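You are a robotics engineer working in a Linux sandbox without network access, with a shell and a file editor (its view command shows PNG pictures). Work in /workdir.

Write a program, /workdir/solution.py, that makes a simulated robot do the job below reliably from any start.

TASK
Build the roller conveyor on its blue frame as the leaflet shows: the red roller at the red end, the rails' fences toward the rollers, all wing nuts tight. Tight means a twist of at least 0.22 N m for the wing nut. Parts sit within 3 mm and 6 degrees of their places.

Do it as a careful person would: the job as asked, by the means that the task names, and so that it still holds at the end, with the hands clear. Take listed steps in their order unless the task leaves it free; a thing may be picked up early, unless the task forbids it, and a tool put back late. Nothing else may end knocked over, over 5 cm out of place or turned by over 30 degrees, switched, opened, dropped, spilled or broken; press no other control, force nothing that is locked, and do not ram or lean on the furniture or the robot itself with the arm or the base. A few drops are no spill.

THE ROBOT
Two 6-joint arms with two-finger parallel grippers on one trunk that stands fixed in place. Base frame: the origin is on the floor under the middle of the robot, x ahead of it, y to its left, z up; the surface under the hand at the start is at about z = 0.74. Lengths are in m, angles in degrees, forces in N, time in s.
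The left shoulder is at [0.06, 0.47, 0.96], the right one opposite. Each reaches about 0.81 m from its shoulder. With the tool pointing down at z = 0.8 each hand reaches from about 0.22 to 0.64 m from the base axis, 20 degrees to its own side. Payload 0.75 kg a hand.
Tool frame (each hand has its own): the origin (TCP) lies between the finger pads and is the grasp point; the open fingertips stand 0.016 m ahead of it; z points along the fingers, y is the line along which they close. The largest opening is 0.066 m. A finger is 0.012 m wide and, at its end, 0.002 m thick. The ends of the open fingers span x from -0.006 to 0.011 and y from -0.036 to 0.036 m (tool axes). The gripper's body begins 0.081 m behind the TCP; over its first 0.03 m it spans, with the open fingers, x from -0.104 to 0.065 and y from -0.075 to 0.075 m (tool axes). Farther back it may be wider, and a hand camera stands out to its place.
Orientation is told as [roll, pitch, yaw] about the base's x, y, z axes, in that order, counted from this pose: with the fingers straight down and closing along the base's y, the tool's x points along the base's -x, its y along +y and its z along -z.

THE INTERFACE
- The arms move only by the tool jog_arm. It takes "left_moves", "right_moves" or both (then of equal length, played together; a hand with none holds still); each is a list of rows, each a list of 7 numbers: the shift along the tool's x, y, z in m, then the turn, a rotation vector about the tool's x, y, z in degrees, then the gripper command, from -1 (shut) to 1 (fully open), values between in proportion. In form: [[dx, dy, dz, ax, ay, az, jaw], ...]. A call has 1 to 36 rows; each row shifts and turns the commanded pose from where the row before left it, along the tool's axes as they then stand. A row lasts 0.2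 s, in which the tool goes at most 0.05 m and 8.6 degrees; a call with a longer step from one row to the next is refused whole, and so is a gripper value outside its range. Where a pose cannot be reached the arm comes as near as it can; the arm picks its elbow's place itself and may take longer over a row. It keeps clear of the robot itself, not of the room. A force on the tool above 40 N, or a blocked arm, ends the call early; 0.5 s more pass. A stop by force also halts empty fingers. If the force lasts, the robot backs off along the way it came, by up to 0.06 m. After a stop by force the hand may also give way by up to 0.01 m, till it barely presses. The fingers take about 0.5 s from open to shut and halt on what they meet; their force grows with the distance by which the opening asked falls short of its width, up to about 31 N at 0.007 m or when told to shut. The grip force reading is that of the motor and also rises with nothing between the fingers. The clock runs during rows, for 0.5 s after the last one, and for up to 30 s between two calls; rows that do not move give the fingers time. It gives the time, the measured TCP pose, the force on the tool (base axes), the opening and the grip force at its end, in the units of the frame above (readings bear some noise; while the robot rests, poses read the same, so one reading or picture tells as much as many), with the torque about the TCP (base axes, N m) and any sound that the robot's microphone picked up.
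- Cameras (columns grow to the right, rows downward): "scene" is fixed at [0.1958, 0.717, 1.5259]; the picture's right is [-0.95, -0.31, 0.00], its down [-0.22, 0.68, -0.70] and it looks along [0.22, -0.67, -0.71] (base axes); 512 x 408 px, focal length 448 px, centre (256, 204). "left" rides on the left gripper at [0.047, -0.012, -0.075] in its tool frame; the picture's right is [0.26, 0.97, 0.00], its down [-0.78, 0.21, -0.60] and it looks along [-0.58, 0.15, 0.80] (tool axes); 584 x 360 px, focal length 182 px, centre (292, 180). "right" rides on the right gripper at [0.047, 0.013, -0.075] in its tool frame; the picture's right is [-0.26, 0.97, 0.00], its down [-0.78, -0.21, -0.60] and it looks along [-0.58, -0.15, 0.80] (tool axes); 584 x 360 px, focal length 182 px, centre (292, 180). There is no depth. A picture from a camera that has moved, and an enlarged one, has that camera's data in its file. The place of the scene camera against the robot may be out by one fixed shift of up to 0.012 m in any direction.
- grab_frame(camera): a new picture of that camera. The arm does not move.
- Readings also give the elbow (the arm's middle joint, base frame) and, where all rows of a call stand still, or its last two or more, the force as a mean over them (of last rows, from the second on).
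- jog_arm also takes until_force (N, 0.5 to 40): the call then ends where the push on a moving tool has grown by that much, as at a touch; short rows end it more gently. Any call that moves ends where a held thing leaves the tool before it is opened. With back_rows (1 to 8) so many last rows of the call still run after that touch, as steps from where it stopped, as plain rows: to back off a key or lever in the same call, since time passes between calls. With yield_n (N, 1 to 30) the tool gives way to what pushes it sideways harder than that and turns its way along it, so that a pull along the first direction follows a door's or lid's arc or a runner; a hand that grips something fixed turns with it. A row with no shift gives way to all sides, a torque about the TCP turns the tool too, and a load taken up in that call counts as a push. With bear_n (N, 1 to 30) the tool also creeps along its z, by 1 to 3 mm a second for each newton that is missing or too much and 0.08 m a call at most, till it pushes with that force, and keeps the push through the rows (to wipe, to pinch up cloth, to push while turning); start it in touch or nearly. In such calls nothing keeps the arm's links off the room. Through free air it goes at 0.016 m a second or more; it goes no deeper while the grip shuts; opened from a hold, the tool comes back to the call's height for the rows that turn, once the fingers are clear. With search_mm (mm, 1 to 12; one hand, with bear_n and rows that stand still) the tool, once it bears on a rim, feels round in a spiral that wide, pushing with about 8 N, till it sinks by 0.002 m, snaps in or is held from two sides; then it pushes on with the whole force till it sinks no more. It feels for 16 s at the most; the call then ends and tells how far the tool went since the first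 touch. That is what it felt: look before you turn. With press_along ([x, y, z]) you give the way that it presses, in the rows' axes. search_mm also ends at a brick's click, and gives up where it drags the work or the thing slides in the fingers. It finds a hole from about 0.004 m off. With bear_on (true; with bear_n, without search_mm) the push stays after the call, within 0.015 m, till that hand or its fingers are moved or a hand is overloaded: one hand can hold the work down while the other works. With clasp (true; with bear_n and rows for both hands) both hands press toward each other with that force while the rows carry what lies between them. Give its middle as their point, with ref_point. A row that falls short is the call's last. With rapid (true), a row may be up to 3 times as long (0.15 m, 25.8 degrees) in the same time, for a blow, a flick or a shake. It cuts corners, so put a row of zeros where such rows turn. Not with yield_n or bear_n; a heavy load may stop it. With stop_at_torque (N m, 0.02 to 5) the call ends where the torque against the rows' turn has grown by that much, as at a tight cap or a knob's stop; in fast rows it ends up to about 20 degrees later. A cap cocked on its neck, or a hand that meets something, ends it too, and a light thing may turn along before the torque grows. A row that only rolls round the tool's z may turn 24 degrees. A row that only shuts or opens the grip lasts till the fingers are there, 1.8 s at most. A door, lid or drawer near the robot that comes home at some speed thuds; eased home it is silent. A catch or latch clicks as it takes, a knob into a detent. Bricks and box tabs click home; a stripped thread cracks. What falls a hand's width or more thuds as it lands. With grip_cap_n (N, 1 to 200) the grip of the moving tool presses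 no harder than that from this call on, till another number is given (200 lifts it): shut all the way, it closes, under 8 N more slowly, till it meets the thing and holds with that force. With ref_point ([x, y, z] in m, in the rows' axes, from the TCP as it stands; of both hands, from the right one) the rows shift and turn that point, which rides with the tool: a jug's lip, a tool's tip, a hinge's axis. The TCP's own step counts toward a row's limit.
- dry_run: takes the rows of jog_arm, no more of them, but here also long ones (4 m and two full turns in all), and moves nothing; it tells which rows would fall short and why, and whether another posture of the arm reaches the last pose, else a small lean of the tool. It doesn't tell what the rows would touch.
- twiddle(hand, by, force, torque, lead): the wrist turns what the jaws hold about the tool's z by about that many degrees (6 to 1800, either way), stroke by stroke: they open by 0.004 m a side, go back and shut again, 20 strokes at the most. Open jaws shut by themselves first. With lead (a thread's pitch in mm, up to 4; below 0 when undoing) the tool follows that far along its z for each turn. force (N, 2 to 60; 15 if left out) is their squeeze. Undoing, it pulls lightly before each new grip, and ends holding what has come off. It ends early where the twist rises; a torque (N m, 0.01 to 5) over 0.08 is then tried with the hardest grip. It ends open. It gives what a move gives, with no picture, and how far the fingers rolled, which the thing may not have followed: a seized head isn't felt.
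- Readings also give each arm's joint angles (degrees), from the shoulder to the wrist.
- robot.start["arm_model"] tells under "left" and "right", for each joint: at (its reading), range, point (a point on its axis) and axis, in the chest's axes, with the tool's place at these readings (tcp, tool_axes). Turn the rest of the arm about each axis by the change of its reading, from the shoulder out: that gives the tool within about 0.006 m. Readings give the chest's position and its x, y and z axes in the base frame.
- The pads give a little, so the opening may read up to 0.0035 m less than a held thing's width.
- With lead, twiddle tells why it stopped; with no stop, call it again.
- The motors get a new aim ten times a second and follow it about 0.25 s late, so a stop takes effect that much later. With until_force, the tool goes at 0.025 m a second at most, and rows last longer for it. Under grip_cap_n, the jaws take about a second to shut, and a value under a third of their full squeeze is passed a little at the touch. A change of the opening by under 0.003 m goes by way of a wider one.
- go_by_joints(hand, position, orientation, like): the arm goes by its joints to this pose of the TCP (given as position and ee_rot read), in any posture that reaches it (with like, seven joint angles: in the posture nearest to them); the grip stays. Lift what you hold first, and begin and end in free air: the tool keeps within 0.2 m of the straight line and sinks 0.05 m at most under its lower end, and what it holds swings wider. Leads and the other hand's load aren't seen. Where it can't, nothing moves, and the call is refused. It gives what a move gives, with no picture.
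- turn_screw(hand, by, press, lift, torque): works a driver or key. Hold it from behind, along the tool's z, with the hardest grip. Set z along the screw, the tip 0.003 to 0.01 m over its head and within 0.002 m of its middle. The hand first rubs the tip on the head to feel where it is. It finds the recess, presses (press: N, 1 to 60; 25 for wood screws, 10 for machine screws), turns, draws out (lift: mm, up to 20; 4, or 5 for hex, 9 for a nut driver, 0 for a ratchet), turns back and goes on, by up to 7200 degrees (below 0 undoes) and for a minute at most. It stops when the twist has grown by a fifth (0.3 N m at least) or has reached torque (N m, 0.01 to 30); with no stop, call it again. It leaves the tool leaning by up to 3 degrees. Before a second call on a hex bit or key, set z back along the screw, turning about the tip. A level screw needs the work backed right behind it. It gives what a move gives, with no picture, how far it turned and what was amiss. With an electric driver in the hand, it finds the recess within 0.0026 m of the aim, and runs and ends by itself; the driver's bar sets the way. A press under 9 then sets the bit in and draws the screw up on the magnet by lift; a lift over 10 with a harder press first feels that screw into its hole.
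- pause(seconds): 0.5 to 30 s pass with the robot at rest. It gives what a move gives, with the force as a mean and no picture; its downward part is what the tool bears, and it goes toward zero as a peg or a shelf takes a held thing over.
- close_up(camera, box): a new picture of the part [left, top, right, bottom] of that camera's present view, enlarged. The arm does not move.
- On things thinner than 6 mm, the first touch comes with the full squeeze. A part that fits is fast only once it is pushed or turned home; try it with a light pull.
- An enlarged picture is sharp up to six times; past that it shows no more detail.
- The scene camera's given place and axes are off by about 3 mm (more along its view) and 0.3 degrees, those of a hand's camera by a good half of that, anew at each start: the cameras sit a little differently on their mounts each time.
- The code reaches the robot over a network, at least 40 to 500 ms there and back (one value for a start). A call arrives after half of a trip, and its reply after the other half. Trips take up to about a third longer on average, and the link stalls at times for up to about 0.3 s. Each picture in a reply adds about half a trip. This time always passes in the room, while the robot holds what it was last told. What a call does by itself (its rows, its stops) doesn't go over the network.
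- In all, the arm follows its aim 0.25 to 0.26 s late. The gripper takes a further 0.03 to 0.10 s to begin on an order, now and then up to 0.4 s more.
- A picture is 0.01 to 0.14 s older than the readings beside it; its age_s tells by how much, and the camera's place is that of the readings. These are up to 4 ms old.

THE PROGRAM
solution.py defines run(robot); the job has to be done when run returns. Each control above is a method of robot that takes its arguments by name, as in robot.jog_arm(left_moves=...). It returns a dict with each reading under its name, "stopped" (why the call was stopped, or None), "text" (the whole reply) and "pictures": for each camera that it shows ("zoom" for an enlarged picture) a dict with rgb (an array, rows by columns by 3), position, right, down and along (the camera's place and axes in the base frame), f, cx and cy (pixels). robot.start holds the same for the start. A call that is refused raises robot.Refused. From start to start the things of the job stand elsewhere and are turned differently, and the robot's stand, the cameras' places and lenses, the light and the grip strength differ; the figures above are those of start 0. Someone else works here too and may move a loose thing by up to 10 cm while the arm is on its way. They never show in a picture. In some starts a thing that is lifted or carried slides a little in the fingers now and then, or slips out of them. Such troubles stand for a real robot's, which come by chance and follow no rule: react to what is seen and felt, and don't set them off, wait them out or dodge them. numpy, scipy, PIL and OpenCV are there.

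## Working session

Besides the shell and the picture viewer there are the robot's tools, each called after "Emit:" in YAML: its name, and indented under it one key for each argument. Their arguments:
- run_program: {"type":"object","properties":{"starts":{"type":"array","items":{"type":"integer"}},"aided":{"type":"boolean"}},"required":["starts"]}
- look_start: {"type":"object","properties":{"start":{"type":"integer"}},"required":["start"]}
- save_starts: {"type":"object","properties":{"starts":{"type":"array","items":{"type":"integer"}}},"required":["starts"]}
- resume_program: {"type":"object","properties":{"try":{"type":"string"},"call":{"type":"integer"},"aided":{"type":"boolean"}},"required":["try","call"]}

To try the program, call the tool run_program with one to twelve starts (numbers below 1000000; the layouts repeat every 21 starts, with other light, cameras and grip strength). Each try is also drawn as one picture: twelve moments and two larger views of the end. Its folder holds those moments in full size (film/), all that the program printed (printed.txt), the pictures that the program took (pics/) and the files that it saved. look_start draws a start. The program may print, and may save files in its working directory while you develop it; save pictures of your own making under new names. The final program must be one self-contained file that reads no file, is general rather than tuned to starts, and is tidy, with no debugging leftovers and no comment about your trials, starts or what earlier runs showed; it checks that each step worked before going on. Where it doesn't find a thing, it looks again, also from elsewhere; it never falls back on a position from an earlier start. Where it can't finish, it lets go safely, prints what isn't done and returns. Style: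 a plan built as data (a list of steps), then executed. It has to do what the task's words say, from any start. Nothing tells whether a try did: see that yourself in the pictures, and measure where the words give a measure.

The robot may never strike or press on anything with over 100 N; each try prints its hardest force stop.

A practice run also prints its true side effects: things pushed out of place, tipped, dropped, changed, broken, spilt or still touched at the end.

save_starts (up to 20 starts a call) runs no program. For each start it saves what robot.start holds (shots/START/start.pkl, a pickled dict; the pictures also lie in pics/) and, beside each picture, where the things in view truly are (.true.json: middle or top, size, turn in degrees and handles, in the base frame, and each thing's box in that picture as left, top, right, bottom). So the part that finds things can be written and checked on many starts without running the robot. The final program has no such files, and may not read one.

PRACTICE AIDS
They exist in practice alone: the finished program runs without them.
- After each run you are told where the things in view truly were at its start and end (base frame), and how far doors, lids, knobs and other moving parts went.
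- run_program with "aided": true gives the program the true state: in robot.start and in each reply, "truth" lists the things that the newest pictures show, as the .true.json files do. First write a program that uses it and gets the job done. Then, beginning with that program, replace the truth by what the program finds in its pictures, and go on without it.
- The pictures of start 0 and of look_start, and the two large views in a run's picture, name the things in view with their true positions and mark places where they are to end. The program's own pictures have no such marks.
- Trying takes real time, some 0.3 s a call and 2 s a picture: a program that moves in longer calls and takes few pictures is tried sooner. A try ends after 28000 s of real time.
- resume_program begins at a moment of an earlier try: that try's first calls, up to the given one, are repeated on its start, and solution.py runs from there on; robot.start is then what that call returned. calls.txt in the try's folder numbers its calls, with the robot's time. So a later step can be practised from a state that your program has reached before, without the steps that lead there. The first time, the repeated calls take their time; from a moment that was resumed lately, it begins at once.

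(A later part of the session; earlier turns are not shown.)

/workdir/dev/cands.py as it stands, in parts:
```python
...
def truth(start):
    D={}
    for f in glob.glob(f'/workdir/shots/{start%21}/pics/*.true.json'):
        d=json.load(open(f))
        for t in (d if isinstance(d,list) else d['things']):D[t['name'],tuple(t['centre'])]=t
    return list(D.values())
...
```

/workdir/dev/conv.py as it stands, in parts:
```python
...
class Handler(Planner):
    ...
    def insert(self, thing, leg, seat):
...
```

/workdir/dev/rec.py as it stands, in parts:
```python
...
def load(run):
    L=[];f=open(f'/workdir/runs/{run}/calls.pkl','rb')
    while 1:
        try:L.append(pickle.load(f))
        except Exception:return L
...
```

```bash
cd /workdir && cat src/i_*.py src/j_*.py; cat solution.py dev/harness.py dev/ed.py lg.sh build.sh dev/show.py dev/dry.py
```

```text
# ---------------------------------------------------------------- handling

SLIDE_IN_HAND = np.array([0.4, 0.15, 0.4, 0.6, 1.2, 0.6])


class Handler(Planner):
    """Picks things up, sets them down and fits them."""

    def lose(self, thing):
        thing.known = False
        raise Trouble(f"the {thing.kind.name} is not where it was thought to be")

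    def close_on(self, thing, leg):
        """Shuts the fingers on a thing."""
        arm = leg.arm
        if not arm:
            raise Trouble(f"the {thing.kind.name} cannot be gripped")
        self.travel(arm, raised(thing.world() @ leg.hold, 42), leg.width + FINGER_ROOM)
        if not self.look(arm, thing):
            self.lose(thing)
        arm.settle(raised(thing.world() @ leg.hold, 42), FINGERTIP, (2.5, 2.5, 15))
        arm.line(raised(thing.world() @ leg.hold, 1))
        if not self.look(arm, thing):
            self.lose(thing)
        arm.settle(thing.world() @ leg.hold, FINGERTIP, (1, 1, 1.5))
        arm.grip(0)
        LOG(1, 'gripped', arm.opening, arm.reply[arm.name + '_finger_force'])  #DEV
        if not -3.5 < arm.opening - leg.width < 1.5 or arm.opening < 1.2:
            arm.release(leg.width + FINGER_ROOM)
            self.lose(thing)

    def check_hold(self, arm, thing):
        """Sees how the thing lies in the fingers now."""
        for slide in (1, 8):
            thing.loosen(slide * SLIDE_IN_HAND)
            if self.look(arm, thing, tries=4 + slide, share=0.03):
                return
        raise Trouble(f"the {thing.kind.name} is not seen in the fingers")

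    def pick(self, thing, leg):
        LOG(0, 'pick', thing.kind.name, thing.world()[:3, 3].round(), leg.arm and (leg.arm.name + ' cost %.2f lean %.0f w %.0f to %s' % (leg.cost, np.arccos(-(thing.world() @ leg.hold)[2, 2]) / DEG, leg.width, leg.goal[:3, 3].round())))  #DEV
        self.close_on(thing, leg)
        thing.hand_over(leg.arm.tool, inv(leg.hold), (1, 0, 1, 0, 1, 0), (0.6, 0.4, 1, 2, 3, 1.5))
        leg.arm.line(raised(leg.arm.tool.world(), 30))
        self.check_hold(leg.arm, thing)

    def let_go(self, arm, thing, parent, ideal, free, spread):
        thing.hand_over(parent, ideal, free, spread)
        arm.release(arm.opening + FINGER_ROOM)
        arm.line(raised(arm.tool.world(), 42))
        if not self.look(arm, thing):
            self.lose(thing)

    def set_down(self, thing, leg):
        arm, goal = leg.arm, leg.goal @ leg.twin
        self.travel(arm, raised(goal @ inv(thing.T), 35))
        self.check_hold(arm, thing)
        arm.line(raised(goal @ inv(thing.T), 3))
        arm.inch(UP * (goal[2, 3] - thing.world()[2, 3] - 2.5), touching=True)
        self.let_go(arm, thing, None, goal, (1, 1, 0, 0, 0, 1), on_table(1.5, 2))

    def insert(self, thing, leg, seat):
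        arm, seat, entry = leg.arm, seat @ leg.twin, thing.kind.entry

        def goal(height):
            return raised(self.frame.world() @ seat, height) @ inv(thing.T)

        def miss():
            return (self.frame.world() @ seat - thing.world())[:3, 3]

        self.travel(arm, goal(entry + 14))
        for attempt in range(5):
            self.frame.loosen(on_table(0.5, 0.2))
            for height, within in ((9, (1.5, 1.5, 4)), (4.5, (0.5, 0.5, 3))):
                self.look(arm, self.frame, share=0.03)
                self.check_hold(arm, thing)
                if norm(between(arm.tool.world(), goal(0))[3:]) > 0.7 * DEG:
                    arm.line(goal(entry + height))
                arm.settle(goal(entry + height), thing.T[:3, 3], within)
            for _ in range(8):
                before = miss()
                arm.inch(np.maximum(before - 4 * UP, -8), touching=True)
                LOG(1, 'down', miss(), between(arm.tool.world(), goal(0))[3:] / DEG, arm.reply[arm.name + '_ft_force'])  #DEV
                if miss()[2] - before[2] < 1:
                    break
            self.check_hold(arm, thing)
            if miss()[2] > -2.5:
                break
            LOG(0, 'BLOCKED', miss())  #DEV
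            arm.line(raised(arm.tool.world(), entry + 9 + miss()[2]))
        else:
            raise Trouble(f"the {thing.kind.name} does not go in")
        self.let_go(arm, thing, self.frame, seat, (0, 0, 1, 0, 0, 0), (1, 1, 2, 2, 2, 2))
        LOG(0, 'fitted', thing.kind.name, between(seat, thing.T) / [1, 1, 1, DEG, DEG, DEG])  #DEV

    def slide_frame(self, distance):
        """Slides the frame over the table along its own x, in short pulls that make up for the arm's give."""
        frame = self.frame
        leg = self.leg(frame, frame.T, frame.T @ pose(x=distance), False)
        self.close_on(frame, leg)
        arm, start, way = leg.arm, leg.arm.tool.world(), frame.T[:3, 0] * np.sign(distance)
        LOG(0, 'slide', distance, arm.name, leg.cost)  #DEV

        def gone():
            return apply(arm.tool.world(), FINGERTIP) - apply(start, FINGERTIP)

        try:
            for _ in range(int(abs(distance) / 4) + 12):
                if gone() @ way > abs(distance) - 2:
                    break
                arm.shift_aim(way * min(gone() @ way + 8, abs(distance)) - gone())
                LOG(1, 'slid', gone(), arm.reply[arm.name + '_ft_force'], between(start, arm.tool.world())[3:] / DEG, arm.opening)  #DEV
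        finally:
            frame.put(None, pose(*gone()[:2]) @ frame.T, on_table(4, 3))
            arm.release(leg.width + FINGER_ROOM)
        arm.line(raised(arm.tool.world(), 80))
        if not self.look(arm, frame, tries=12):
            self.lose(frame)
        LOG(0, 'frame at', between(pose(), frame.T) / [1, 1, 1, DEG, DEG, DEG])  #DEV


# ---------------------------------------------------------------- the job

Seat = namedtuple("Seat", "kind T")
BUSH_SEATS = [Seat(BUSH, pose(side * NOTCH_X, y, 31.5) @ rz(np.pi / 2)) for y in NOTCH_YS for side in BOTH]
ROLLER_SEATS = ([Seat(STEEL_ROLLER, pose(0, y, 48.8)) for y in NOTCH_YS[:0:-1]] + [Seat(RED_ROLLER, pose(0, NOTCH_YS[0], 48.8))])
RAIL_SEATS = [Seat(RAIL, pose(side * STUD_X, 0, FRAME_TOP) @ rz(side * np.pi / 2)) for side in BOTH[::-1]]
NUT_SEATS = [Seat(NUT, pose(side * STUD_X, end * STUD_Y, FRAME_TOP + RAIL_THICKNESS)) for end in BOTH[::-1] for side in BOTH]
RELAY_COST = 1.3


class Builder(Handler):
    """The steps of the job."""

    def find(self, thing):
        """Looks for a thing around the place where it was last, from several sides, and then all over the bench."""
        last = thing.world()[:2, 3]
        around = [(last, 260, 0), (last, 260, 70), (last, 340, -60)] if last.any() else []
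        everywhere = [(np.array([x, y * side]), 300, yaw) for yaw in (0, 60) for side in BOTH for x, y in SURVEY]
        missing = len(self.missing(thing.kind))
        for place, distance, yaw in around + everywhere:
            arm = min(self.arms, key=lambda arm: norm(arm.shoulder[:2] - place) - 150 * (arm in self.out))
            self.view(arm, place, distance, yaw)
            self.search(arm)
            if len(self.missing(thing.kind)) < missing:
                return
        raise Trouble(f"a {thing.kind.name} is not found")

    def draw_near(self, seats, later=()):
        """Slides the frame toward the robot till these seats, and if it is cheap the later ones, are in easy reach."""
        distances = np.arange(0, -201, -8)

        def worst(group):
            return np.max([self.strains(seat.kind, [self.frame.T @ pose(x=x) @ seat.T for x in distances], True).min((0, 2, 3))
                           for seat in group], 0, initial=0)

        def with_clearing(k):
            moves = self.clearing(distances[k])
            return (np.inf, None) if moves is None else (costs[k] + 0.15 * len(moves), (distances[k], moves))
        costs = worst(seats) + np.minimum(worst(later), 0.8) - distances / 400 + 0.4 * (distances < 0)
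        choice = cheapest(costs, with_clearing)[1]
        if choice is None:
            raise Trouble("the frame cannot be brought within reach")
        LOG(0, 'draw', choice[0], 'strain', worst(seats)[distances == choice[0]], (worst(later) + 0 * distances)[distances == choice[0]], [(t.kind.name, t.T[:2, 3], T[:2, 3]) for t, T in choice[1]])  #DEV
        for thing, spot in choice[1]:
            self.shift(thing, self.leg(thing, thing.T, spot, False))
        if choice[0]:
            self.slide_frame(choice[0])

    def shift(self, thing, leg):
        self.pick(thing, leg)
        self.set_down(thing, leg)

    def fetch(self, seat):
        """Gets the handiest loose part for a seat into a hand that can fit it."""
        for _ in range(4):
            goal = self.frame.T @ seat.T
            loose = [thing for thing in self.known() if thing.kind is seat.kind and not thing.parent]
            leg, thing = min(((self.leg(thing, thing.T, goal, True), thing) for thing in loose), key=lambda way: way[0].cost)
            if leg.cost > RELAY_COST:
                first, other = min(((self.relay(thing, goal), thing) for thing in loose), key=lambda way: way[0].cost)
                if first.cost + RELAY_COST < leg.cost:
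                    self.shift(other, first)
                    continue
            self.pick(thing, leg)
            return thing, leg
        raise Trouble(f"no {seat.kind.name} can be brought to its place")

    def fit(self, seat):
        thing, leg = self.fetch(seat)
        SAVE(self, 'held')  #DEV
        self.insert(thing, leg, seat.T)

    def recover(self):
        for thing in self.things:
            if not thing.known:
                self.find(thing)


Step = namedtuple("Step", "text action arguments")
PLAN = [
    Step("find the frame and the parts", Builder.survey, ()),
    Step("bring the frame within reach", Builder.draw_near, (BUSH_SEATS + ROLLER_SEATS + RAIL_SEATS, NUT_SEATS)),
    *[Step(f"fit a {seat.kind.name}", Builder.fit, (seat,)) for seat in BUSH_SEATS + ROLLER_SEATS + RAIL_SEATS],
    Step("bring the blue end's studs within reach", Builder.draw_near, (NUT_SEATS[:2],)),
    *[Step("fit a wing nut at the blue end", Builder.fit, (seat,)) for seat in NUT_SEATS[:2]],
    Step("bring the red end's studs within reach", Builder.draw_near, (NUT_SEATS[2:],)),
    *[Step("fit a wing nut at the red end", Builder.fit, (seat,)) for seat in NUT_SEATS[2:]],
]
import os;os.environ['OMP_NUM_THREADS']='1'
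import sys;sys.path.insert(0,'/workdir/dev')
from harness import *
def run(robot):
    begin(robot);b=restore('/workdir/runs/012_start0/state_survey.pkl');b.__class__=Builder;b.chart()
    steps(b,1,17)
"""dev only: logging hooks, state snapshots"""
import os,sys,pickle,builtins,time,io
import numpy as np,cv2
cv2.setNumThreads(1)
import conv
from conv import *
from rec import Rec
np.set_printoptions(precision=2,suppress=True,linewidth=250)
class G:rec=None;f=None;level=0
def LOG(level,*a):
    s=' '.join('%.2f'%x if isinstance(x,(float,np.floating)) else str(np.array(x,float)) if isinstance(x,tuple) else str(x) for x in a)
    if G.rec:print(f'{level} {G.rec.n} {G.rec.__dict__.get("clock",0):.0f}s','  '*level+s,file=G.f,flush=True)
    elif level<=G.level:print('  '*level+s)
SHAPES={k.name:k.shape for k in KIT};SHAPES.update(f0=FINGERS[0],f1=FINGERS[1])
def sname(s):return next(k for k,v in SHAPES.items() if v is s)
def NOTE(_kind,**kw):
    if 'blockers' in kw:kw['blockers']=[(sname(s),T) for s,T in kw['blockers']]
    if G.rec:G.rec.put((_kind,G.rec.n,kw,None))
def SEEN(b,arm,node,expected,cov,seen):
    d=between(expected,seen.T);n=sname(node.shape)
    LOG(1,'see',n,'q',float(seen.quality),'sh',float(seen.share),'chi %.0f'%(d@np.linalg.solve(cov,d)),d[:3].round(1),(d[3:]/DEG).round(1))
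    NOTE('fit',tag=n,kind=n,T=seen.T,T0=expected,quality=seen.quality,blockers=b.blockers(arm,node),held=node.parent is arm.tool)
builtins.LOG,builtins.NOTE,builtins.SEEN=LOG,NOTE,SEEN
def ids():return {**{'k'+k.name:k for k in KIT},'kFR':FRAME_WITH_RAILS,**{'s'+k:v for k,v in SHAPES.items()}}
def save(obj,name):
    rev={id(v):k for k,v in ids().items()}
    class P(pickle.Pickler):
        def persistent_id(s,o):return 'robot' if isinstance(o,Rec) else rev.get(id(o))
    with open(name,'wb') as f:P(f).dump(obj)
def restore(name):
    class U(pickle.Unpickler):
        def persistent_load(s,k):return G.rec if k=='robot' else ids()[k]
    return U(open(name,'rb')).load()
def begin(robot):
    G.rec=Rec(robot);G.f=open('log.txt','w');return G.rec
def SAVE(b,tag):
    if G.rec:save(b,f'state_{tag}.pkl');LOG(0,'STATE',tag,time.strftime('%T'))
builtins.SAVE=SAVE
def SAVE(b,tag):
    if G.rec:save(b,f'state_{tag}.pkl' if tag!='held' else f'state_held{G.rec.n}.pkl');LOG(0,'STATE',tag,time.strftime('%T'))
builtins.SAVE=SAVE
def steps(b,first=0,last=99,attempts=3):
    try:
        for k,step in list(enumerate(PLAN))[first:last]:
            for attempt in range(attempts):
                LOG(0,'STEP',k,step.text,attempt)
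                try:
                    if k:b.recover()
                    step.action(b,*step.arguments);SAVE(b,k);break
                except Trouble as t:LOG(0,'TROUBLE',t)
            else:print('gave up at',k,step.text);return
    finally:SAVE(b,'end')
def sub(f,*pairs):
    import glob
    f=glob.glob('/workdir/src/'+f+'_*.py')[0] if len(f)==1 else f
    s=open(f).read()
    for a,b in zip(pairs[::2],pairs[1::2]):
        assert a in s,(f,a);s=s.replace(a,b)
    open(f,'w').write(s)
def span(f,a,b,new):
    import glob
    f=glob.glob('/workdir/src/'+f+'_*.py')[0]
    s=open(f).read();i=s.index(a);j=s.index(b,i+1) if b else len(s)
    open(f,'w').write(s[:i]+new+s[j:])
#!/bin/sh
grep -v STATE /workdir/runs/$1/log.txt | grep -E "^0|identify.* 0\.[6-9].*sh|q 0\.[1-5]${2:+|$2}" | grep -v "STEP.* 0$" | sed 's/np.float64//g;s/  */ /g;s/saddle //;s/guide //;s/array//g'| cut -c3-170
#!/bin/sh
cd /workdir/src && cat [a-z]_*.py > /workdir/dev/conv.py && grep -v '#DEV' /workdir/dev/conv.py > /workdir/dev/final.py
"""show.py run call[,call...] [cols] : overlays of the fits noted at these calls (raw with r suffix)"""
import sys;sys.path.insert(0,'/workdir/dev')
from harness import *
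from rec import *
def overlay(p,items,blockers=(),k=1,im=None):
    if im is None:im=cv2.resize(p.rgb.astype(np.uint8),None,fx=k,fy=k,interpolation=cv2.INTER_CUBIC)
    for shape,T,*col in items:
        i=p.outline(shape,T,blockers)[0]
        for u,v in (p.pixels(apply(T,shape.points[i]))+.5)*k-.5:cv2.circle(im,(int(u*16),int(v*16)),10,col[0] if col else(0,255,0),-1,cv2.LINE_AA,4)
    return im
def show(run,calls,cols=3,out='/tmp/m.png',scale=1):
    L=load(run);pics={e[1]:e for e in L if e[0] in('grab_frame','close_up')};ims=[]
    for c in calls:
        raw=str(c).endswith('r');n=int(str(c).rstrip('ra'));n=max(k for k in pics if k<=n);p=Picture(picture(run,pics[n]));im=p.rgb.astype(np.uint8).copy();y=14
        cv2.putText(im,f'{n}',(4,y),0,.5,(255,255,0),1,cv2.LINE_AA)
        for e in L:
            if e[0]=='fit' and e[1]==n and not raw:
                k=e[2];bl=[(SHAPES[s],T) for s,T in k['blockers']]
                if k.get('T0') is not None and k['quality']<.6:overlay(p,[(SHAPES[k['kind']],k['T0'],(255,0,255))],bl,im=im)
                if str(c).endswith('a'):overlay(p,[(s_,T_,(0,255,255)) for s_,T_ in bl],im=im)
                overlay(p,[(SHAPES[k['kind']],k['T'])],bl,im=im);cv2.putText(im,f"{k['tag']} {k['quality']:.2f}",(44,y),0,.5,(255,255,0),1,cv2.LINE_AA);y+=15
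        ims.append(im if scale==1 else cv2.resize(im,None,fx=scale,fy=scale,interpolation=cv2.INTER_AREA))
    sheet(ims,out,cols)
if __name__=='__main__':show(sys.argv[1],sys.argv[2].split(','),int(sys.argv[3]) if len(sys.argv)>3 else 3,scale=float(sys.argv[4]) if len(sys.argv)>4 else 1)
import sys;sys.path.insert(0,'/workdir/dev')
from mapview import *
ims=[]
class Dry(Builder):
    def pick(s,thing,leg):
        if not leg.arm:raise Trouble('no grip')
        LOG(0,'pick',thing.kind.name,thing.T[:2,3].round(),leg.arm.name,leg.cost,'lean',round(np.arccos(-(thing.T@leg.hold)[2,2])/DEG),round(np.arccos(-(leg.goal@leg.twin@leg.hold)[2,2])/DEG),'to',leg.goal[:2,3].round())
    def set_down(s,thing,leg):thing.T=leg.goal
    def insert(s,thing,leg,seat):thing.parent,thing.T=s.frame,seat
    def slide_frame(s,d):s.frame.T=s.frame.T@pose(x=d);ims.append(mapimg(s,s.cradle))
for r in sys.argv[1:]:
    b=restore(f'/workdir/runs/{r}/state_survey.pkl');b.__class__=Dry;b.chart();t=time.time()
    for st in PLAN[1:]:st.action(b,*st.arguments)
    print(time.time()-t)
sheet(ims,cols=4)
```

```bash
cd /workdir && export OMP_NUM_THREADS=1 OPENBLAS_NUM_THREADS=1 && ./lg.sh 015_start0 | head -60; ls runs; python dev/show.py 015_start0 20,22,24,25,26,27 3; sed -n 135,150p runs/015_start0/calls.txt | cut -c1-250
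```

```text
0 0s draw -80 strain [0.85] [inf] [('rail', ([335.06, 67.96]), ([270., 69.])), ('guide rail', ([391.66, 50.6 ]), ([306., 57.]))]
0 0s pick rail [335. 68. -0.] left cost 0.01 lean 0 w 3 to [270. 69. 0.]
18 144s pick rail [392. 51. -0.] left cost 0.02 lean 0 w 3 to [306. 57. 0.]
26 153s see rail q 0.38 sh 0.21 chi 3 [-0. 0.3 -0.1] [-0.3 0.2 2.5]
28 154s TROUBLE the left arm was stopped: stopped in row 1 (left hand): the held thing left the tool; the commanded pose is now the measured one
28 154s STEP 1 bring the frame within reach 1
28 154s draw -120 strain [0.3] [0.17] [('rail', ([271.28, 67.3 ]), ([ 267., -105.]))]
28 154s pick rail [271. 67. 0.] right cost 0.46 lean 0 w 3 to [ 267. -105. 0.]
60 214s slide -120 left 0.08
83 237s frame at [391.78 71.41 0.11 0.08 0.05 2.51]
83 237s pick bush [ 428. -296. -0.] right cost 0.84 lean 5 w 14 to [327. -37. 32.]
118 283s fitted bush [ 0.46 -0.07 0.14 0.19 -0.01 -0.08]
118 283s pick bush [ 517. -127. -0.] right cost 0.63 lean 15 w 14 to [466. -31. 31.]
148 322s fitted bush [ 0.26 -0.43 -0.73 0.23 -0.22 -0.07]
148 322s pick bush [ 306. -127. -0.] right cost 0.09 lean 5 w 14 to [323. 33. 32.]
151 332s TROUBLE the bush is not where it was thought to be
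151 332s STEP 4 fit a bush 1
180 384s see frame q 0.52 sh 0.04 chi 0 [ 0.5 -0.2 -0.1] [-0. -0. -0.]
308 568s TROUBLE a bush is not found
308 568s STEP 4 fit a bush 2
337 625s see frame q 0.50 sh 0.05 chi 0 [ 0. -0.2 -0.5] [-0. 0. -0.]
442 788s see frame q 0.21 sh 0.03 chi 0 [-0.3 0.2 -0.4] [ 0. 0. -0.]
465 808s TROUBLE a bush is not found
002_start0
003_start0
004_start0
005_start0
006_start0
007_start0
007_start6
007_start9
008_start14
008_start16
008_start19
008_start2
008_start7
008_start8
009_start0
010_start0
011_start19
011_start8
012_start0
012_start19
012_start6
012_start8
013_start0
014_start0
015_start0
135 144.0 s jog_arm
136 144.1 s close_up
137 145.5 s jog_arm
138 148.0 s jog_arm
139 148.1 s close_up
140 149.8 s jog_arm
141 149.9 s close_up
142 151.1 s jog_arm
143 152.6 s jog_arm
144 152.7 s close_up
145 152.8 s close_up
146 153.8 s jog_arm
147 159.9 s jog_arm
148 161.2 s jog_arm
149 169.0 s jog_arm
150 170.6 s jog_arm
```

View /workdir/start0/pics/000_scene.png

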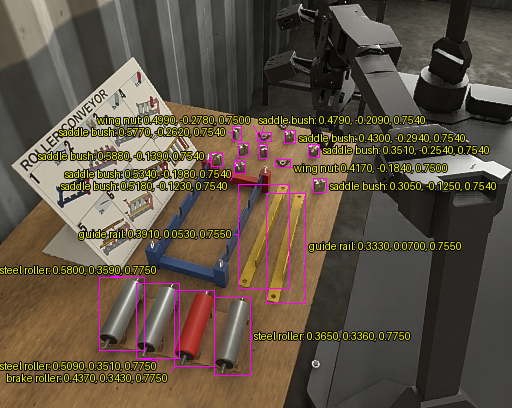

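View /tmp/m.png

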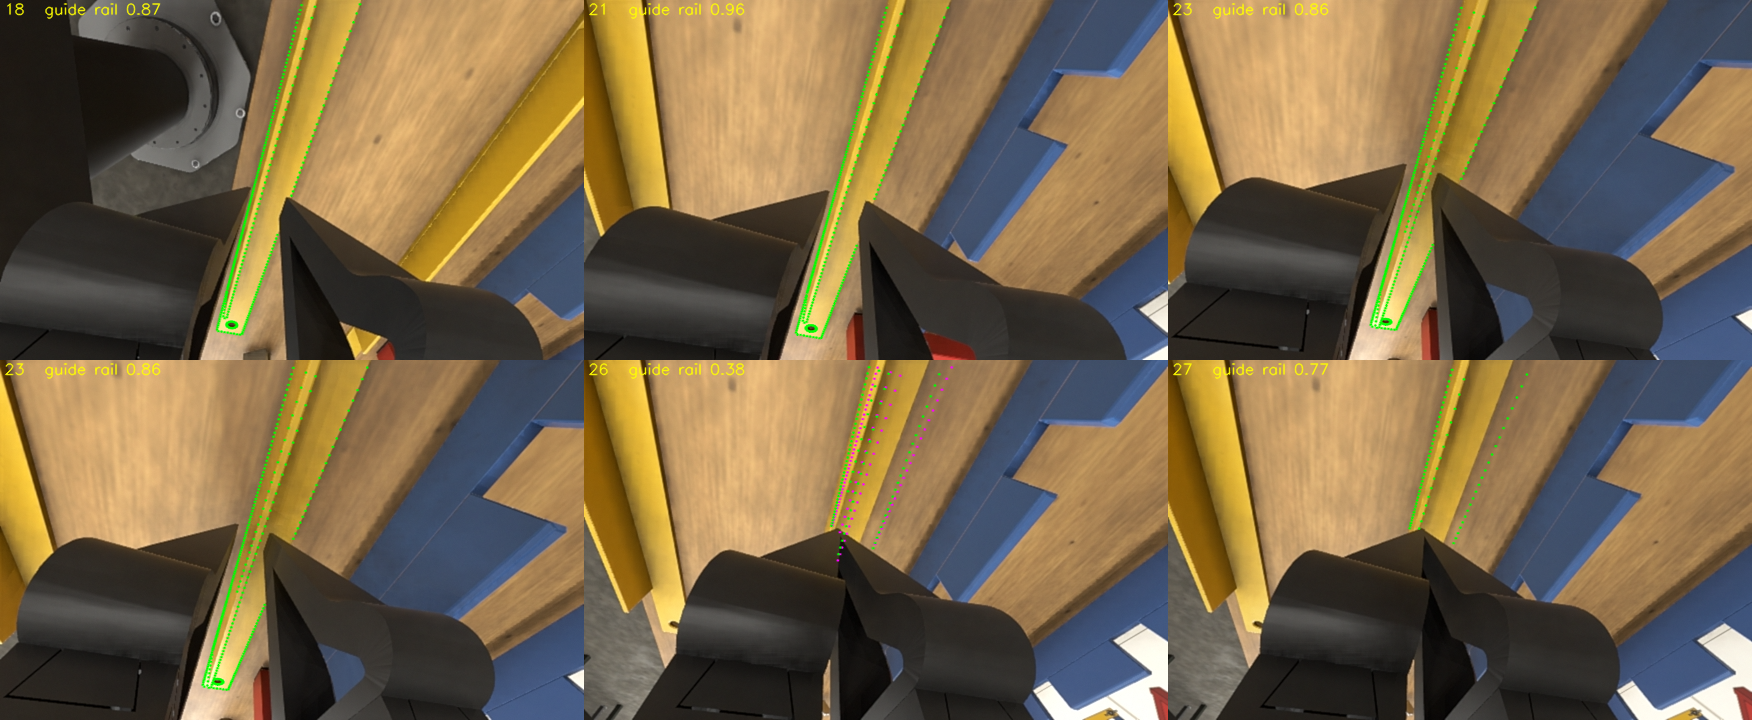

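```bash
cd /workdir && sed -n 1,45p runs/015_start0/log.txt | cut -c1-200; cat dev/rec.py; cat dev/mapview.py
```

```text
0 0 0s STEP 1 bring the frame within reach 0
0 0 0s draw -80 strain [0.85] [inf] [('guide rail', array([335.06,  67.96]), array([270.,  69.])), ('guide rail', array([391.66,  50.6 ]), array([306.,  57.]))]
0 0 0s pick guide rail [335.  68.  -0.] left cost 0.01 lean 0 w 3 to [270.  69.   0.]
1 2 127s   see guide rail q 0.84 sh 0.57 chi 1 [ 0.1  0.2 -0.3] [-0.1 -0.  -0.1]
2 3 128s     inch [-3.11  1.01 -0.49] cmd [-2.11 -3.49  4.51] went [-1.5   1.6  -0.05] F [-2.7, 3.5, 0.9]
1 3 128s   settle 1 [-2.03 -0.56 -0.55] [ 0.03 -0.5   0.21]
1 5 130s   see guide rail q 0.85 sh 0.65 chi 1 [-0.2  0.2 -0.4] [-0.1 -0.   0. ]
2 6 131s     inch [-0.4  -1.59  0.69] cmd [ 0.6  -6.09  3.19] went [-2.03 -1.61  0.05] F [-4.6, 8.7, 2.2]
2 7 132s     inch [ 1.41 -0.33  0.63] cmd [4.91 2.17 0.63] went [ 0.39 -0.8   0.7 ] F [-5.0, 7.1, 1.8]
2 8 133s     inch [1.08 0.35 0.04] cmd [1.08 0.35 0.04] went [ 1.82  0.4  -0.1 ] F [-5.0, 8.3, 1.7]
1 8 133s   settle 3 [-0.54  0.01  0.16] [-0.35 -0.83  0.12]
1 9 134s   gripped 2.30 31.40
1 11 136s   see guide rail q 0.97 sh 0.27 chi 0 [0.  0.2 0.1] [-0.4 -0.3  0.2]
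1 13 138s   see guide rail q 0.97 sh 0.27 chi 0 [ 0. -0. -0.] [ 0.2  0.3 -0.1]
2 15 141s     inch [-0.   -0.   -4.85] cmd [-0.5  1.  -6.1] went [ 0.41 -0.4  -2.59] F [1.5, -1.3, 8.1]
1 18 144s   see guide rail q 0.87 sh 0.69 chi 0 [-0.2  0.1 -0.1] [-0.1  0.  -0.1]
0 18 144s pick guide rail [392.  51.  -0.] left cost 0.02 lean 0 w 3 to [306.  57.   0.]
1 21 148s   see guide rail q 0.96 sh 0.68 chi 3 [ 0.4 -0.4 -0.6] [-0.2 -0.1 -0. ]
1 21 148s   settle 0 [ 1.18  0.43 -0.62] [-0.22  0.15  0.29]
1 23 150s   see guide rail q 0.86 sh 0.64 chi 1 [-0.1 -0.  -0.2] [-0.  -0.  -0.1]
1 23 150s   settle 0 [-0.2  0.4 -1.1] [ 0.   -0.04 -0.04]
1 24 151s   gripped 2.30 31.30
1 26 153s   see guide rail q 0.38 sh 0.21 chi 3 [-0.   0.3 -0.1] [-0.3  0.2  2.5]
1 27 153s   see guide rail q 0.77 sh 0.19 chi 5 [ 0.   2.7 -0.4] [-3.6 -4.1  0.4]
0 28 154s TROUBLE the left arm was stopped: stopped in row 1 (left hand): the held thing left the tool; the commanded pose is now the measured one
0 28 154s STEP 1 bring the frame within reach 1
0 28 154s draw -120 strain [0.3] [0.17] [('guide rail', array([271.28,  67.3 ]), array([ 267., -105.]))]
0 28 154s pick guide rail [271.  67.   0.] right cost 0.46 lean 0 w 3 to [ 267. -105.    0.]
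1 33 171s   see guide rail q 0.83 sh 0.69 chi 2 [ 0.1  1.1 -0.2] [-0.1  0.   0. ]
2 34 172s     inch [0.7  3.92 7.03] cmd [-1.3   5.92  5.78] went [0.15 0.03 0.8 ] F [-5.9, -15.5, 0.7]
2 35 172s     inch [0.68 4.12 6.29] cmd [0.68 4.12 6.29] went [2.15 5.34 6.15] F [-5.7, -15.3, 0.4]
1 35 172s   settle 2 [-1.15 -0.11  1.23] [ 0.36 -2.06  0.14]
1 37 174s   see guide rail q 0.90 sh 0.66 chi 0 [-0.2  0.1  0.1] [-0.  0.  0.]
2 38 175s     inch [-0.79 -1.36 -0.92] cmd [ 1.21 -0.86  4.08] went [ 0.01 -2.1  -1.39] F [2.1, 5.7, 0.0]
2 39 176s     inch [-0.76  0.53  0.24] cmd [-3.76  3.03 -3.51] went [-0.6  -0.71 -2.3 ] F [-5.2, -15.0, 1.5]
2 40 177s     inch [-0.19  1.21  2.18] cmd [-0.19  0.71  0.93] went [0.  0.2 0.6] F [-5.6, -14.4, 1.9]
2 41 178s     inch [-0.19  1.05  1.67] cmd [-0.19  1.05  1.67] went [0.32 0.7  1.5 ] F [-5.1, -15.2, 1.2]
1 41 178s   settle 4 [-0.53  0.57  0.45] [ 0.28 -0.72 -0.23]
1 42 180s   gripped 2.30 30.50
1 44 181s   see guide rail q 0.96 sh 0.32 chi 0 [-0.  -0.1  0.4] [-0.2 -0.2  0.1]
1 47 190s   see guide rail q 0.98 sh 0.32 chi 0 [-0.   0.   0.1] [ 0.   0.1 -0.1]
2 49 193s     inch [-0.   -0.   -6.18] cmd [ 1.5  -0.5  -6.18] went [ 0.05  0.32 -3.92] F [-3.1, -2.4, 9.5]
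1 52 196s   see guide rail q 0.72 sh 0.70 chi 0 [-0.3 -0.2  0.1] [-0.1  0.   0. ]
1 55 209s   see frame q 0.85 sh 0.24 chi 1 [-0.2 -0.4  0.1] [-0.1  0.  -0. ]
2 56 210s     inch [ 0.87 -4.64 10.93] cmd [-0.63 -6.64  7.18] went [-1.61 -1.54  1.92] F [-9.5, 11.1, 0.2]
"""dev only: records calls, replays logs"""
import pickle, glob, os, time, numpy as np
from PIL import Image
class Rec:
    def __init__(s,robot):
        s.robot=robot;s.start=robot.start;s.Refused=robot.Refused;s.n=0;s.f=open('calls.pkl','wb')
        s.put(('start',0,{},robot.start))
    def put(s,e):pickle.dump(e,s.f);s.f.flush()
    def note(s,kind,**kw):s.put((kind,s.n,kw,None))
    def __getattr__(s,name):
        if name.startswith('__'):raise AttributeError(name)
        def call(**kw):
            r=getattr(s.robot,name)(**kw);s.n+=1
            if 'clock' in r:s.clock=r['clock']
            lean={k:v for k,v in r.items() if k!='pictures'}
            lean['pictures']={c:{k:v for k,v in p.items() if k!='rgb'} for c,p in (r.get('pictures') or {}).items()}
            s.put((name,s.n,kw,lean));return r
        return call
def load(run):
    L=[];f=open(f'/workdir/runs/{run}/calls.pkl','rb')
    while 1:
        try:L.append(pickle.load(f))
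        except Exception:return L
def rgb(run,n):
    if run not in _idx:
        fs=sorted(glob.glob(f'/workdir/runs/{run}/pics/*.png'),key=lambda f:int(os.path.basename(f).split('_')[0]))
        ns=[e[1] for e in load(run) if e[0] in('grab_frame','close_up')]
        _idx[run]=dict(zip(ns[::-1],fs[::-1]))
    return np.array(Image.open(_idx[run][n]).convert('RGB'))
_idx={}
def picture(run,e):
    return {**list(e[3]['pictures'].values())[0],'rgb':rgb(run,e[1])}
def sheet(ims,out='/tmp/m.png',cols=3):
    h=max(i.shape[0] for i in ims);w=max(i.shape[1] for i in ims);cols=min(cols,len(ims))
    W=np.zeros((h*-(-len(ims)//cols),w*cols,3),np.uint8)
    for k,im in enumerate(ims):W[k//cols*h:k//cols*h+im.shape[0],k%cols*w:k%cols*w+im.shape[1]]=im
    Image.fromarray(W).save(out)
import sys;sys.path.insert(0,'/workdir/dev')
from cands import *
def mapimg(b,extra=None):
    im=np.dstack([b.table*120,b.table*90,b.table*50]).astype(np.uint8)
    if extra is not None:im[extra>0]=(60,140,60)
    col={'blue':(60,90,255),'grey':(220,220,220),'red':(255,40,40),'yellow':(255,230,0)}
    for t in b.known():im[footprint([(t.shape,t.world())])>0]=col[t.kind.colour] if t.kind is not NUT else (0,255,255)
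    im=cv2.resize(im,None,fx=2,fy=2,interpolation=cv2.INTER_NEAREST)
    for a in b.arms:
        for r in(590,690):cv2.circle(im,tuple(np.int32((a.shoulder[:2]-MAP_CORNER)/CELL*2).tolist()),int(r/CELL*2),(120,120,120))
    return im[30:850,:470]
if __name__=='__main__':
    ims=[]
    for run in sys.argv[2:]:
        b=restore(f'/workdir/runs/{run}/state_{sys.argv[1]}.pkl');ims.append(mapimg(b))
        E=[]
        for t in truth(int(run.split('start')[1])):
            c=np.array(t['centre'])*1000-740*UP;d=[apply(k.world(),k.shape.middle)-c for k in b.known()];d=min(d,key=norm)
            if norm(d)<25:E.append(d)
        print(run,between(pose(),b.frame.T)/[1,1,1,DEG,DEG,DEG],'err mean',np.mean(E,0),'sd',np.std(E,0),len(E))
    sheet(ims,cols=4)
```

```bash
cd /workdir && export OMP_NUM_THREADS=1 && python - <<'E'
import sys;sys.path.insert(0,'dev')
from rec import *
L=load('015_start0')
for e in L:
    if e[0]=='jog_arm' and e[1] in(9,10,24,25,28):print(e[1],e[3]['left_opening'],e[3]['left_finger_force'],e[3]['stopped'],{k:v for k,v in e[3].items() if 'sound' in k or 'heard' in k}); 
    if e[0]=='jog_arm' and e[1] in (28,):print(e[3]['text']); print(list(e[3].keys()))
    if e[0]=='close_up' and e[1] in (26,):print(e[3]['text']); print(list(e[3].keys()))
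E
cat runs/015_start0/printed.txt | tail; ls runs/015_start0 runs/015_start0/film; cat shots/0/*.true.json shots/0/pics/*scene*.true.json 2>/dev/null | head -c 1500
```

```text
9 0.0023 31.4 None {}
10 0.0023 30.9 None {}
24 0.0023 31.3 None {}
25 0.0001 22.6 None {}
1.21 times; it has an f, cx and cy of its own
['stopped', 'text', '1.21 times; it has an f, cx and cy of its own', 'pictures']
28 0.0001 22.0 stopped in row 1 (left hand): the held thing left the tool; the commanded pose is now the measured one {}
clock: 153.8
left_position: [0.381, 0.0526, 0.8039]
left_ee_rot: [-0.7, 1.1, -93.8]
left_ft_force: [-2.1, 3.3, 1.3]
left_moment: [0.05, 0.07, 0.04]
left_opening: 0.0001
left_finger_force: 22.0
left_joint angles: [52.5, 45.9, 0.0, 68.2, -0.2, 67.2, -41.2]
left_elbow: [0.2183, 0.2646, 1.1264]
right_position: [0.2806, -0.5023, 1.0562]
right_ee_rot: [3.2, -1.3, -11.7]
right_ft_force: [0.5, -0.3, 1.2]
right_moment: [-0.03, 0.0, 0.0]
right_opening: 0.0661
right_finger_force: 0.0
right_joint angles: [-11.1, -26.8, 0.0, 116.6, 3.1, 88.8, 0.4]
right_elbow: [-0.0201, -0.4529, 1.257]
left joints allow a turn about the tool's z of: [130.0, -210.0]
chest position: [0.0, -0.0002, 0.9601]
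chest axes: [[1.0, 0.0, 0.0], [0.0, 1.0, 0.0], [0.0, 0.0, 1.0]]
stopped in row 1 (left hand): the held thing left the tool; the commanded pose is now the measured one
['stopped', 'text', 'clock', 'left_position', 'left_ee_rot', 'left_ft_force', 'left_moment', 'left_opening', 'left_finger_force', 'left_joint angles', 'left_elbow', 'right_position', 'right_ee_rot', 'right_ft_force', 'right_moment', 'right_opening', 'right_finger_force', 'right_joint angles', 'right_elbow', "left joints allow a turn about the tool's z of", 'chest position', 'chest axes', 'stopped in row 1 (left hand)', 'pictures']
gave up at 4 fit a saddle bush
runs/015_start0:
calls.pkl
calls.txt
film
film.png
log.txt
pics
printed.txt
solution.py
state_1.pkl
state_2.pkl
state_3.pkl
state_end.pkl
state_held126.pkl
state_held96.pkl

runs/015_start0/film:
00_122s.png
01_148s.png
02_178s.png
03_214s.png
04_255s.png
05_306s.png
06_359s.png
07_433s.png
08_511s.png
09_610s.png
10_716s.png
11_809s.png
{"time_s": 0.0, "things": [{"name": "saddle bush", "centre": [0.43, -0.294, 0.754], "size": [0.026, 0.014, 0.028], "yaw": 36.0, "tilt": 0, "foot_top_z": [0.74, 0.767], "box": [284, 130, 295, 143]}, {"name": "saddle bush", "centre": [0.534, -0.198, 0.754], "size": [0.026, 0.014, 0.028], "yaw": 50.0, "tilt": 0, "foot_top_z": [0.74, 0.767], "box": [238, 143, 248, 156]}, {"name": "saddle bush", "centre": [0.479, -0.209, 0.754], "size": [0.026, 0.014, 0.028], "yaw": 124.0, "tilt": 0, "foot_top_z": [0.74, 0.767], "box": [259, 144, 267, 158]}, {"name": "saddle bush", "centre": [0.305, -0.125, 0.754], "size": [0.026, 0.014, 0.028], "yaw": -143.0, "tilt": 0, "foot_top_z": [0.74, 0.767], "box": [313, 178, 326, 192]}, {"name": "saddle bush", "centre": [0.518, -0.123, 0.754], "size": [0.026, 0.014, 0.028], "yaw": -145.0, "tilt":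 0, "foot_top_z": [0.74, 0.767], "box": [234, 161, 245, 173]}, {"name": "saddle bush", "centre": [0.577, -0.262, 0.754], "size": [0.026, 0.014, 0.028], "yaw": 82.0, "tilt": 0, "foot_top_z": [0.74, 0.767], "box": [232, 126, 241, 140]}, {"name": "saddle bush", "centre": [0.351, -0.254, 0.754], "size": [0.026, 0.014, 0.028], "yaw": 166.0, "tilt": 0, "foot_top_z": [0.74, 0.767], "box": [308, 144, 319, 157]}, {"name": "saddle bush", "centre": [0.588, -0.139, 0.754], "size": [0.026, 0.014, 0.028], "yaw": -17.0, "tilt": 0, "foot_top_z": [0.74, 0.767], "box": [211, 152, 222, 166]}, {"name": "steel roller", "centre": [0.365, 0.336, 0.775], "size": [0.04, 0.156, 0.04], "yaw
```

```bash
cd /workdir && export OMP_NUM_THREADS=1 && cat dev/cands.py; ls shots; python - <<'E'
import sys;sys.path.insert(0,'dev')
from cands import *
from collections import Counter
for n in range(20):
    t=truth(n);print(n,dict(Counter(x['name'] for x in t)),[(np.round(np.array(x['centre'][:2])*1000).tolist(),x['yaw']) for x in t if 'rail' in x['name']])
E
python dev/mapview.py survey 012_start0 012_start6 012_start8 012_start19
```

```text
import sys;sys.path.insert(0,'/workdir/dev')
from show import *
import json,glob
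def truth(start):
    D={}
    for f in glob.glob(f'/workdir/shots/{start%21}/pics/*.true.json'):
        d=json.load(open(f))
        for t in (d if isinstance(d,list) else d['things']):D[t['name'],tuple(t['centre'])]=t
    return list(D.values())
def surveyviews(run):
    b=restore(f'/workdir/runs/{run}/state_survey.pkl');L=load(run)
    for e in L:
        if e[0]=='jog_arm':last=e[3]
        if e[0]=='grab_frame':
            arm=[a for a in b.arms if a.name==e[2]['camera']][0];arm.read(last)
            yield b,arm,Picture(picture(run,e)),e[1]
if __name__=='__main__':
    ims=[]
    for b,arm,p,n in list(surveyviews(sys.argv[1]))[3:10]:
        if n not in map(int,sys.argv[2].split(',')):print(n);continue
        c=p.colours();ov=lambda im,h=10:b.overhead(arm,p,im,h)
        row=[np.dstack([ov(p.rgb[...,k]) for k in range(3)]),np.dstack([ov(c['grey'])*255,ov(c['wood'])*128,ov(c['grey'])*255])]
        ims+=[cv2.resize(np.uint8(r[40:260,20:220]),None,fx=2.5,fy=2.5,interpolation=cv2.INTER_NEAREST) for r in row]
    sheet(ims,cols=4)
    print([(t['name'],t['centre'][:2]) for t in truth(int(sys.argv[1].split('start')[1])) if 'nut' in t['name']])
0
1
10
11
12
13
14
15
16
17
18
19
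2
3
4
5
6
7
8
9
0 {'saddle bush': 8, 'steel roller': 3, 'brake roller': 1, 'guide rail': 2, 'wing nut': 2} [([391.0, 53.0], -90.0), ([333.0, 70.0], -86.0)]
1 {'saddle bush': 8, 'steel roller': 3, 'brake roller': 1, 'guide rail': 2, 'wing nut': 2} [([352.0, 59.0], -92.0), ([283.0, 73.0], -92.0)]
2 {'saddle bush': 8, 'steel roller': 3, 'brake roller': 1, 'guide rail': 2, 'wing nut': 2} [([375.0, 94.0], -87.0), ([308.0, 91.0], -90.0)]
3 {'saddle bush': 8, 'steel roller': 3, 'brake roller': 1, 'guide rail': 2, 'wing nut': 2} [([376.0, 16.0], -96.0), ([297.0, 71.0], -90.0)]
4 {'saddle bush': 8, 'steel roller': 3, 'brake roller': 1, 'guide rail': 2, 'wing nut': 2} [([379.0, 53.0], -89.0), ([327.0, 56.0], 90.0)]
5 {'saddle bush': 8, 'steel roller': 3, 'brake roller': 1, 'guide rail': 2, 'wing nut': 2} [([368.0, -46.0], -87.0), ([293.0, -16.0], -90.0)]
6 {'saddle bush': 8, 'steel roller': 3, 'brake roller': 1, 'guide rail': 2, 'wing nut': 2} [([363.0, -67.0], -89.0), ([295.0, -1.0], -92.0)]
7 {'saddle bush': 8, 'steel roller': 3, 'brake roller': 1, 'guide rail': 2, 'wing nut': 2} [([364.0, -102.0], -91.0), ([289.0, -4.0], -88.0)]
8 {'saddle bush': 8, 'steel roller': 3, 'brake roller': 1, 'guide rail': 2, 'wing nut': 2} [([326.0, 112.0], -89.0), ([257.0, 110.0], 90.0)]
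9 {'saddle bush': 8, 'steel roller': 3, 'brake roller': 1, 'guide rail': 2, 'wing nut': 2} [([378.0, -23.0], -86.0), ([304.0, -110.0], -90.0)]
10 {'saddle bush': 8, 'steel roller': 3, 'brake roller': 1, 'guide rail': 2, 'wing nut': 2} [([360.0, -39.0], -93.0), ([294.0, -48.0], -89.0)]
11 {'saddle bush': 8, 'steel roller': 3, 'brake roller': 1, 'guide rail': 2, 'wing nut': 2} [([377.0, 35.0], -94.0), ([309.0, -50.0], -94.0)]
12 {'saddle bush': 8, 'steel roller': 3, 'brake roller': 1, 'guide rail': 2, 'wing nut': 2} [([421.0, -58.0], -85.0), ([345.0, -71.0], -92.0)]
13 {'saddle bush': 8, 'steel roller': 3, 'brake roller': 1, 'guide rail': 2, 'wing nut': 2} [([377.0, -8.0], -96.0), ([296.0, -54.0], -89.0)]
14 {'saddle bush': 8, 'steel roller': 3, 'brake roller': 1, 'guide rail': 2, 'wing nut': 2} [([385.0, -81.0], -88.0), ([302.0, -44.0], -84.0)]
15 {'saddle bush': 8, 'steel roller': 3, 'brake roller': 1, 'guide rail': 2, 'wing nut': 2} [([369.0, 13.0], -93.0), ([295.0, -122.0], 89.0)]
16 {'saddle bush': 8, 'steel roller': 3, 'guide rail': 2, 'wing nut': 3} [([365.0, 128.0], -93.0), ([298.0, 124.0], -93.0)]
17 {'saddle bush': 8, 'steel roller': 3, 'brake roller': 1, 'guide rail': 2, 'wing nut': 2} [([362.0, 70.0], -89.0), ([289.0, 75.0], -86.0)]
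18 {'saddle bush': 8, 'steel roller': 3, 'brake roller': 1, 'guide rail': 2, 'wing nut': 2} [([386.0, 57.0], -89.0), ([279.0, 154.0], -91.0)]
19 {'saddle bush': 8, 'steel roller': 3, 'brake roller': 1, 'guide rail': 2, 'wing nut': 2} [([429.0, 64.0], -91.0), ([345.0, 30.0], -91.0)]
012_start0 [511.35  66.66   0.08   0.09   0.02  -0.36] err mean [ 0.3  -2.37 -0.19] sd [1.96 0.97 0.17] 16
012_start6 [506.91 -28.57   0.05   0.02  -0.02   0.6 ] err mean [-2.85  1.84 -0.2 ] sd [3.22 1.61 0.18] 15
012_start8 [453.19 167.95   0.06  -0.02  -0.04  -0.27] err mean [-7.97 -2.62 -0.19] sd [2.05 1.15 0.17] 16
012_start19 [562.47  24.81   0.1   -0.01   0.13   0.56] err mean [ 2.59  4.67 -0.2 ] sd [2.28 1.25 0.17] 16
```

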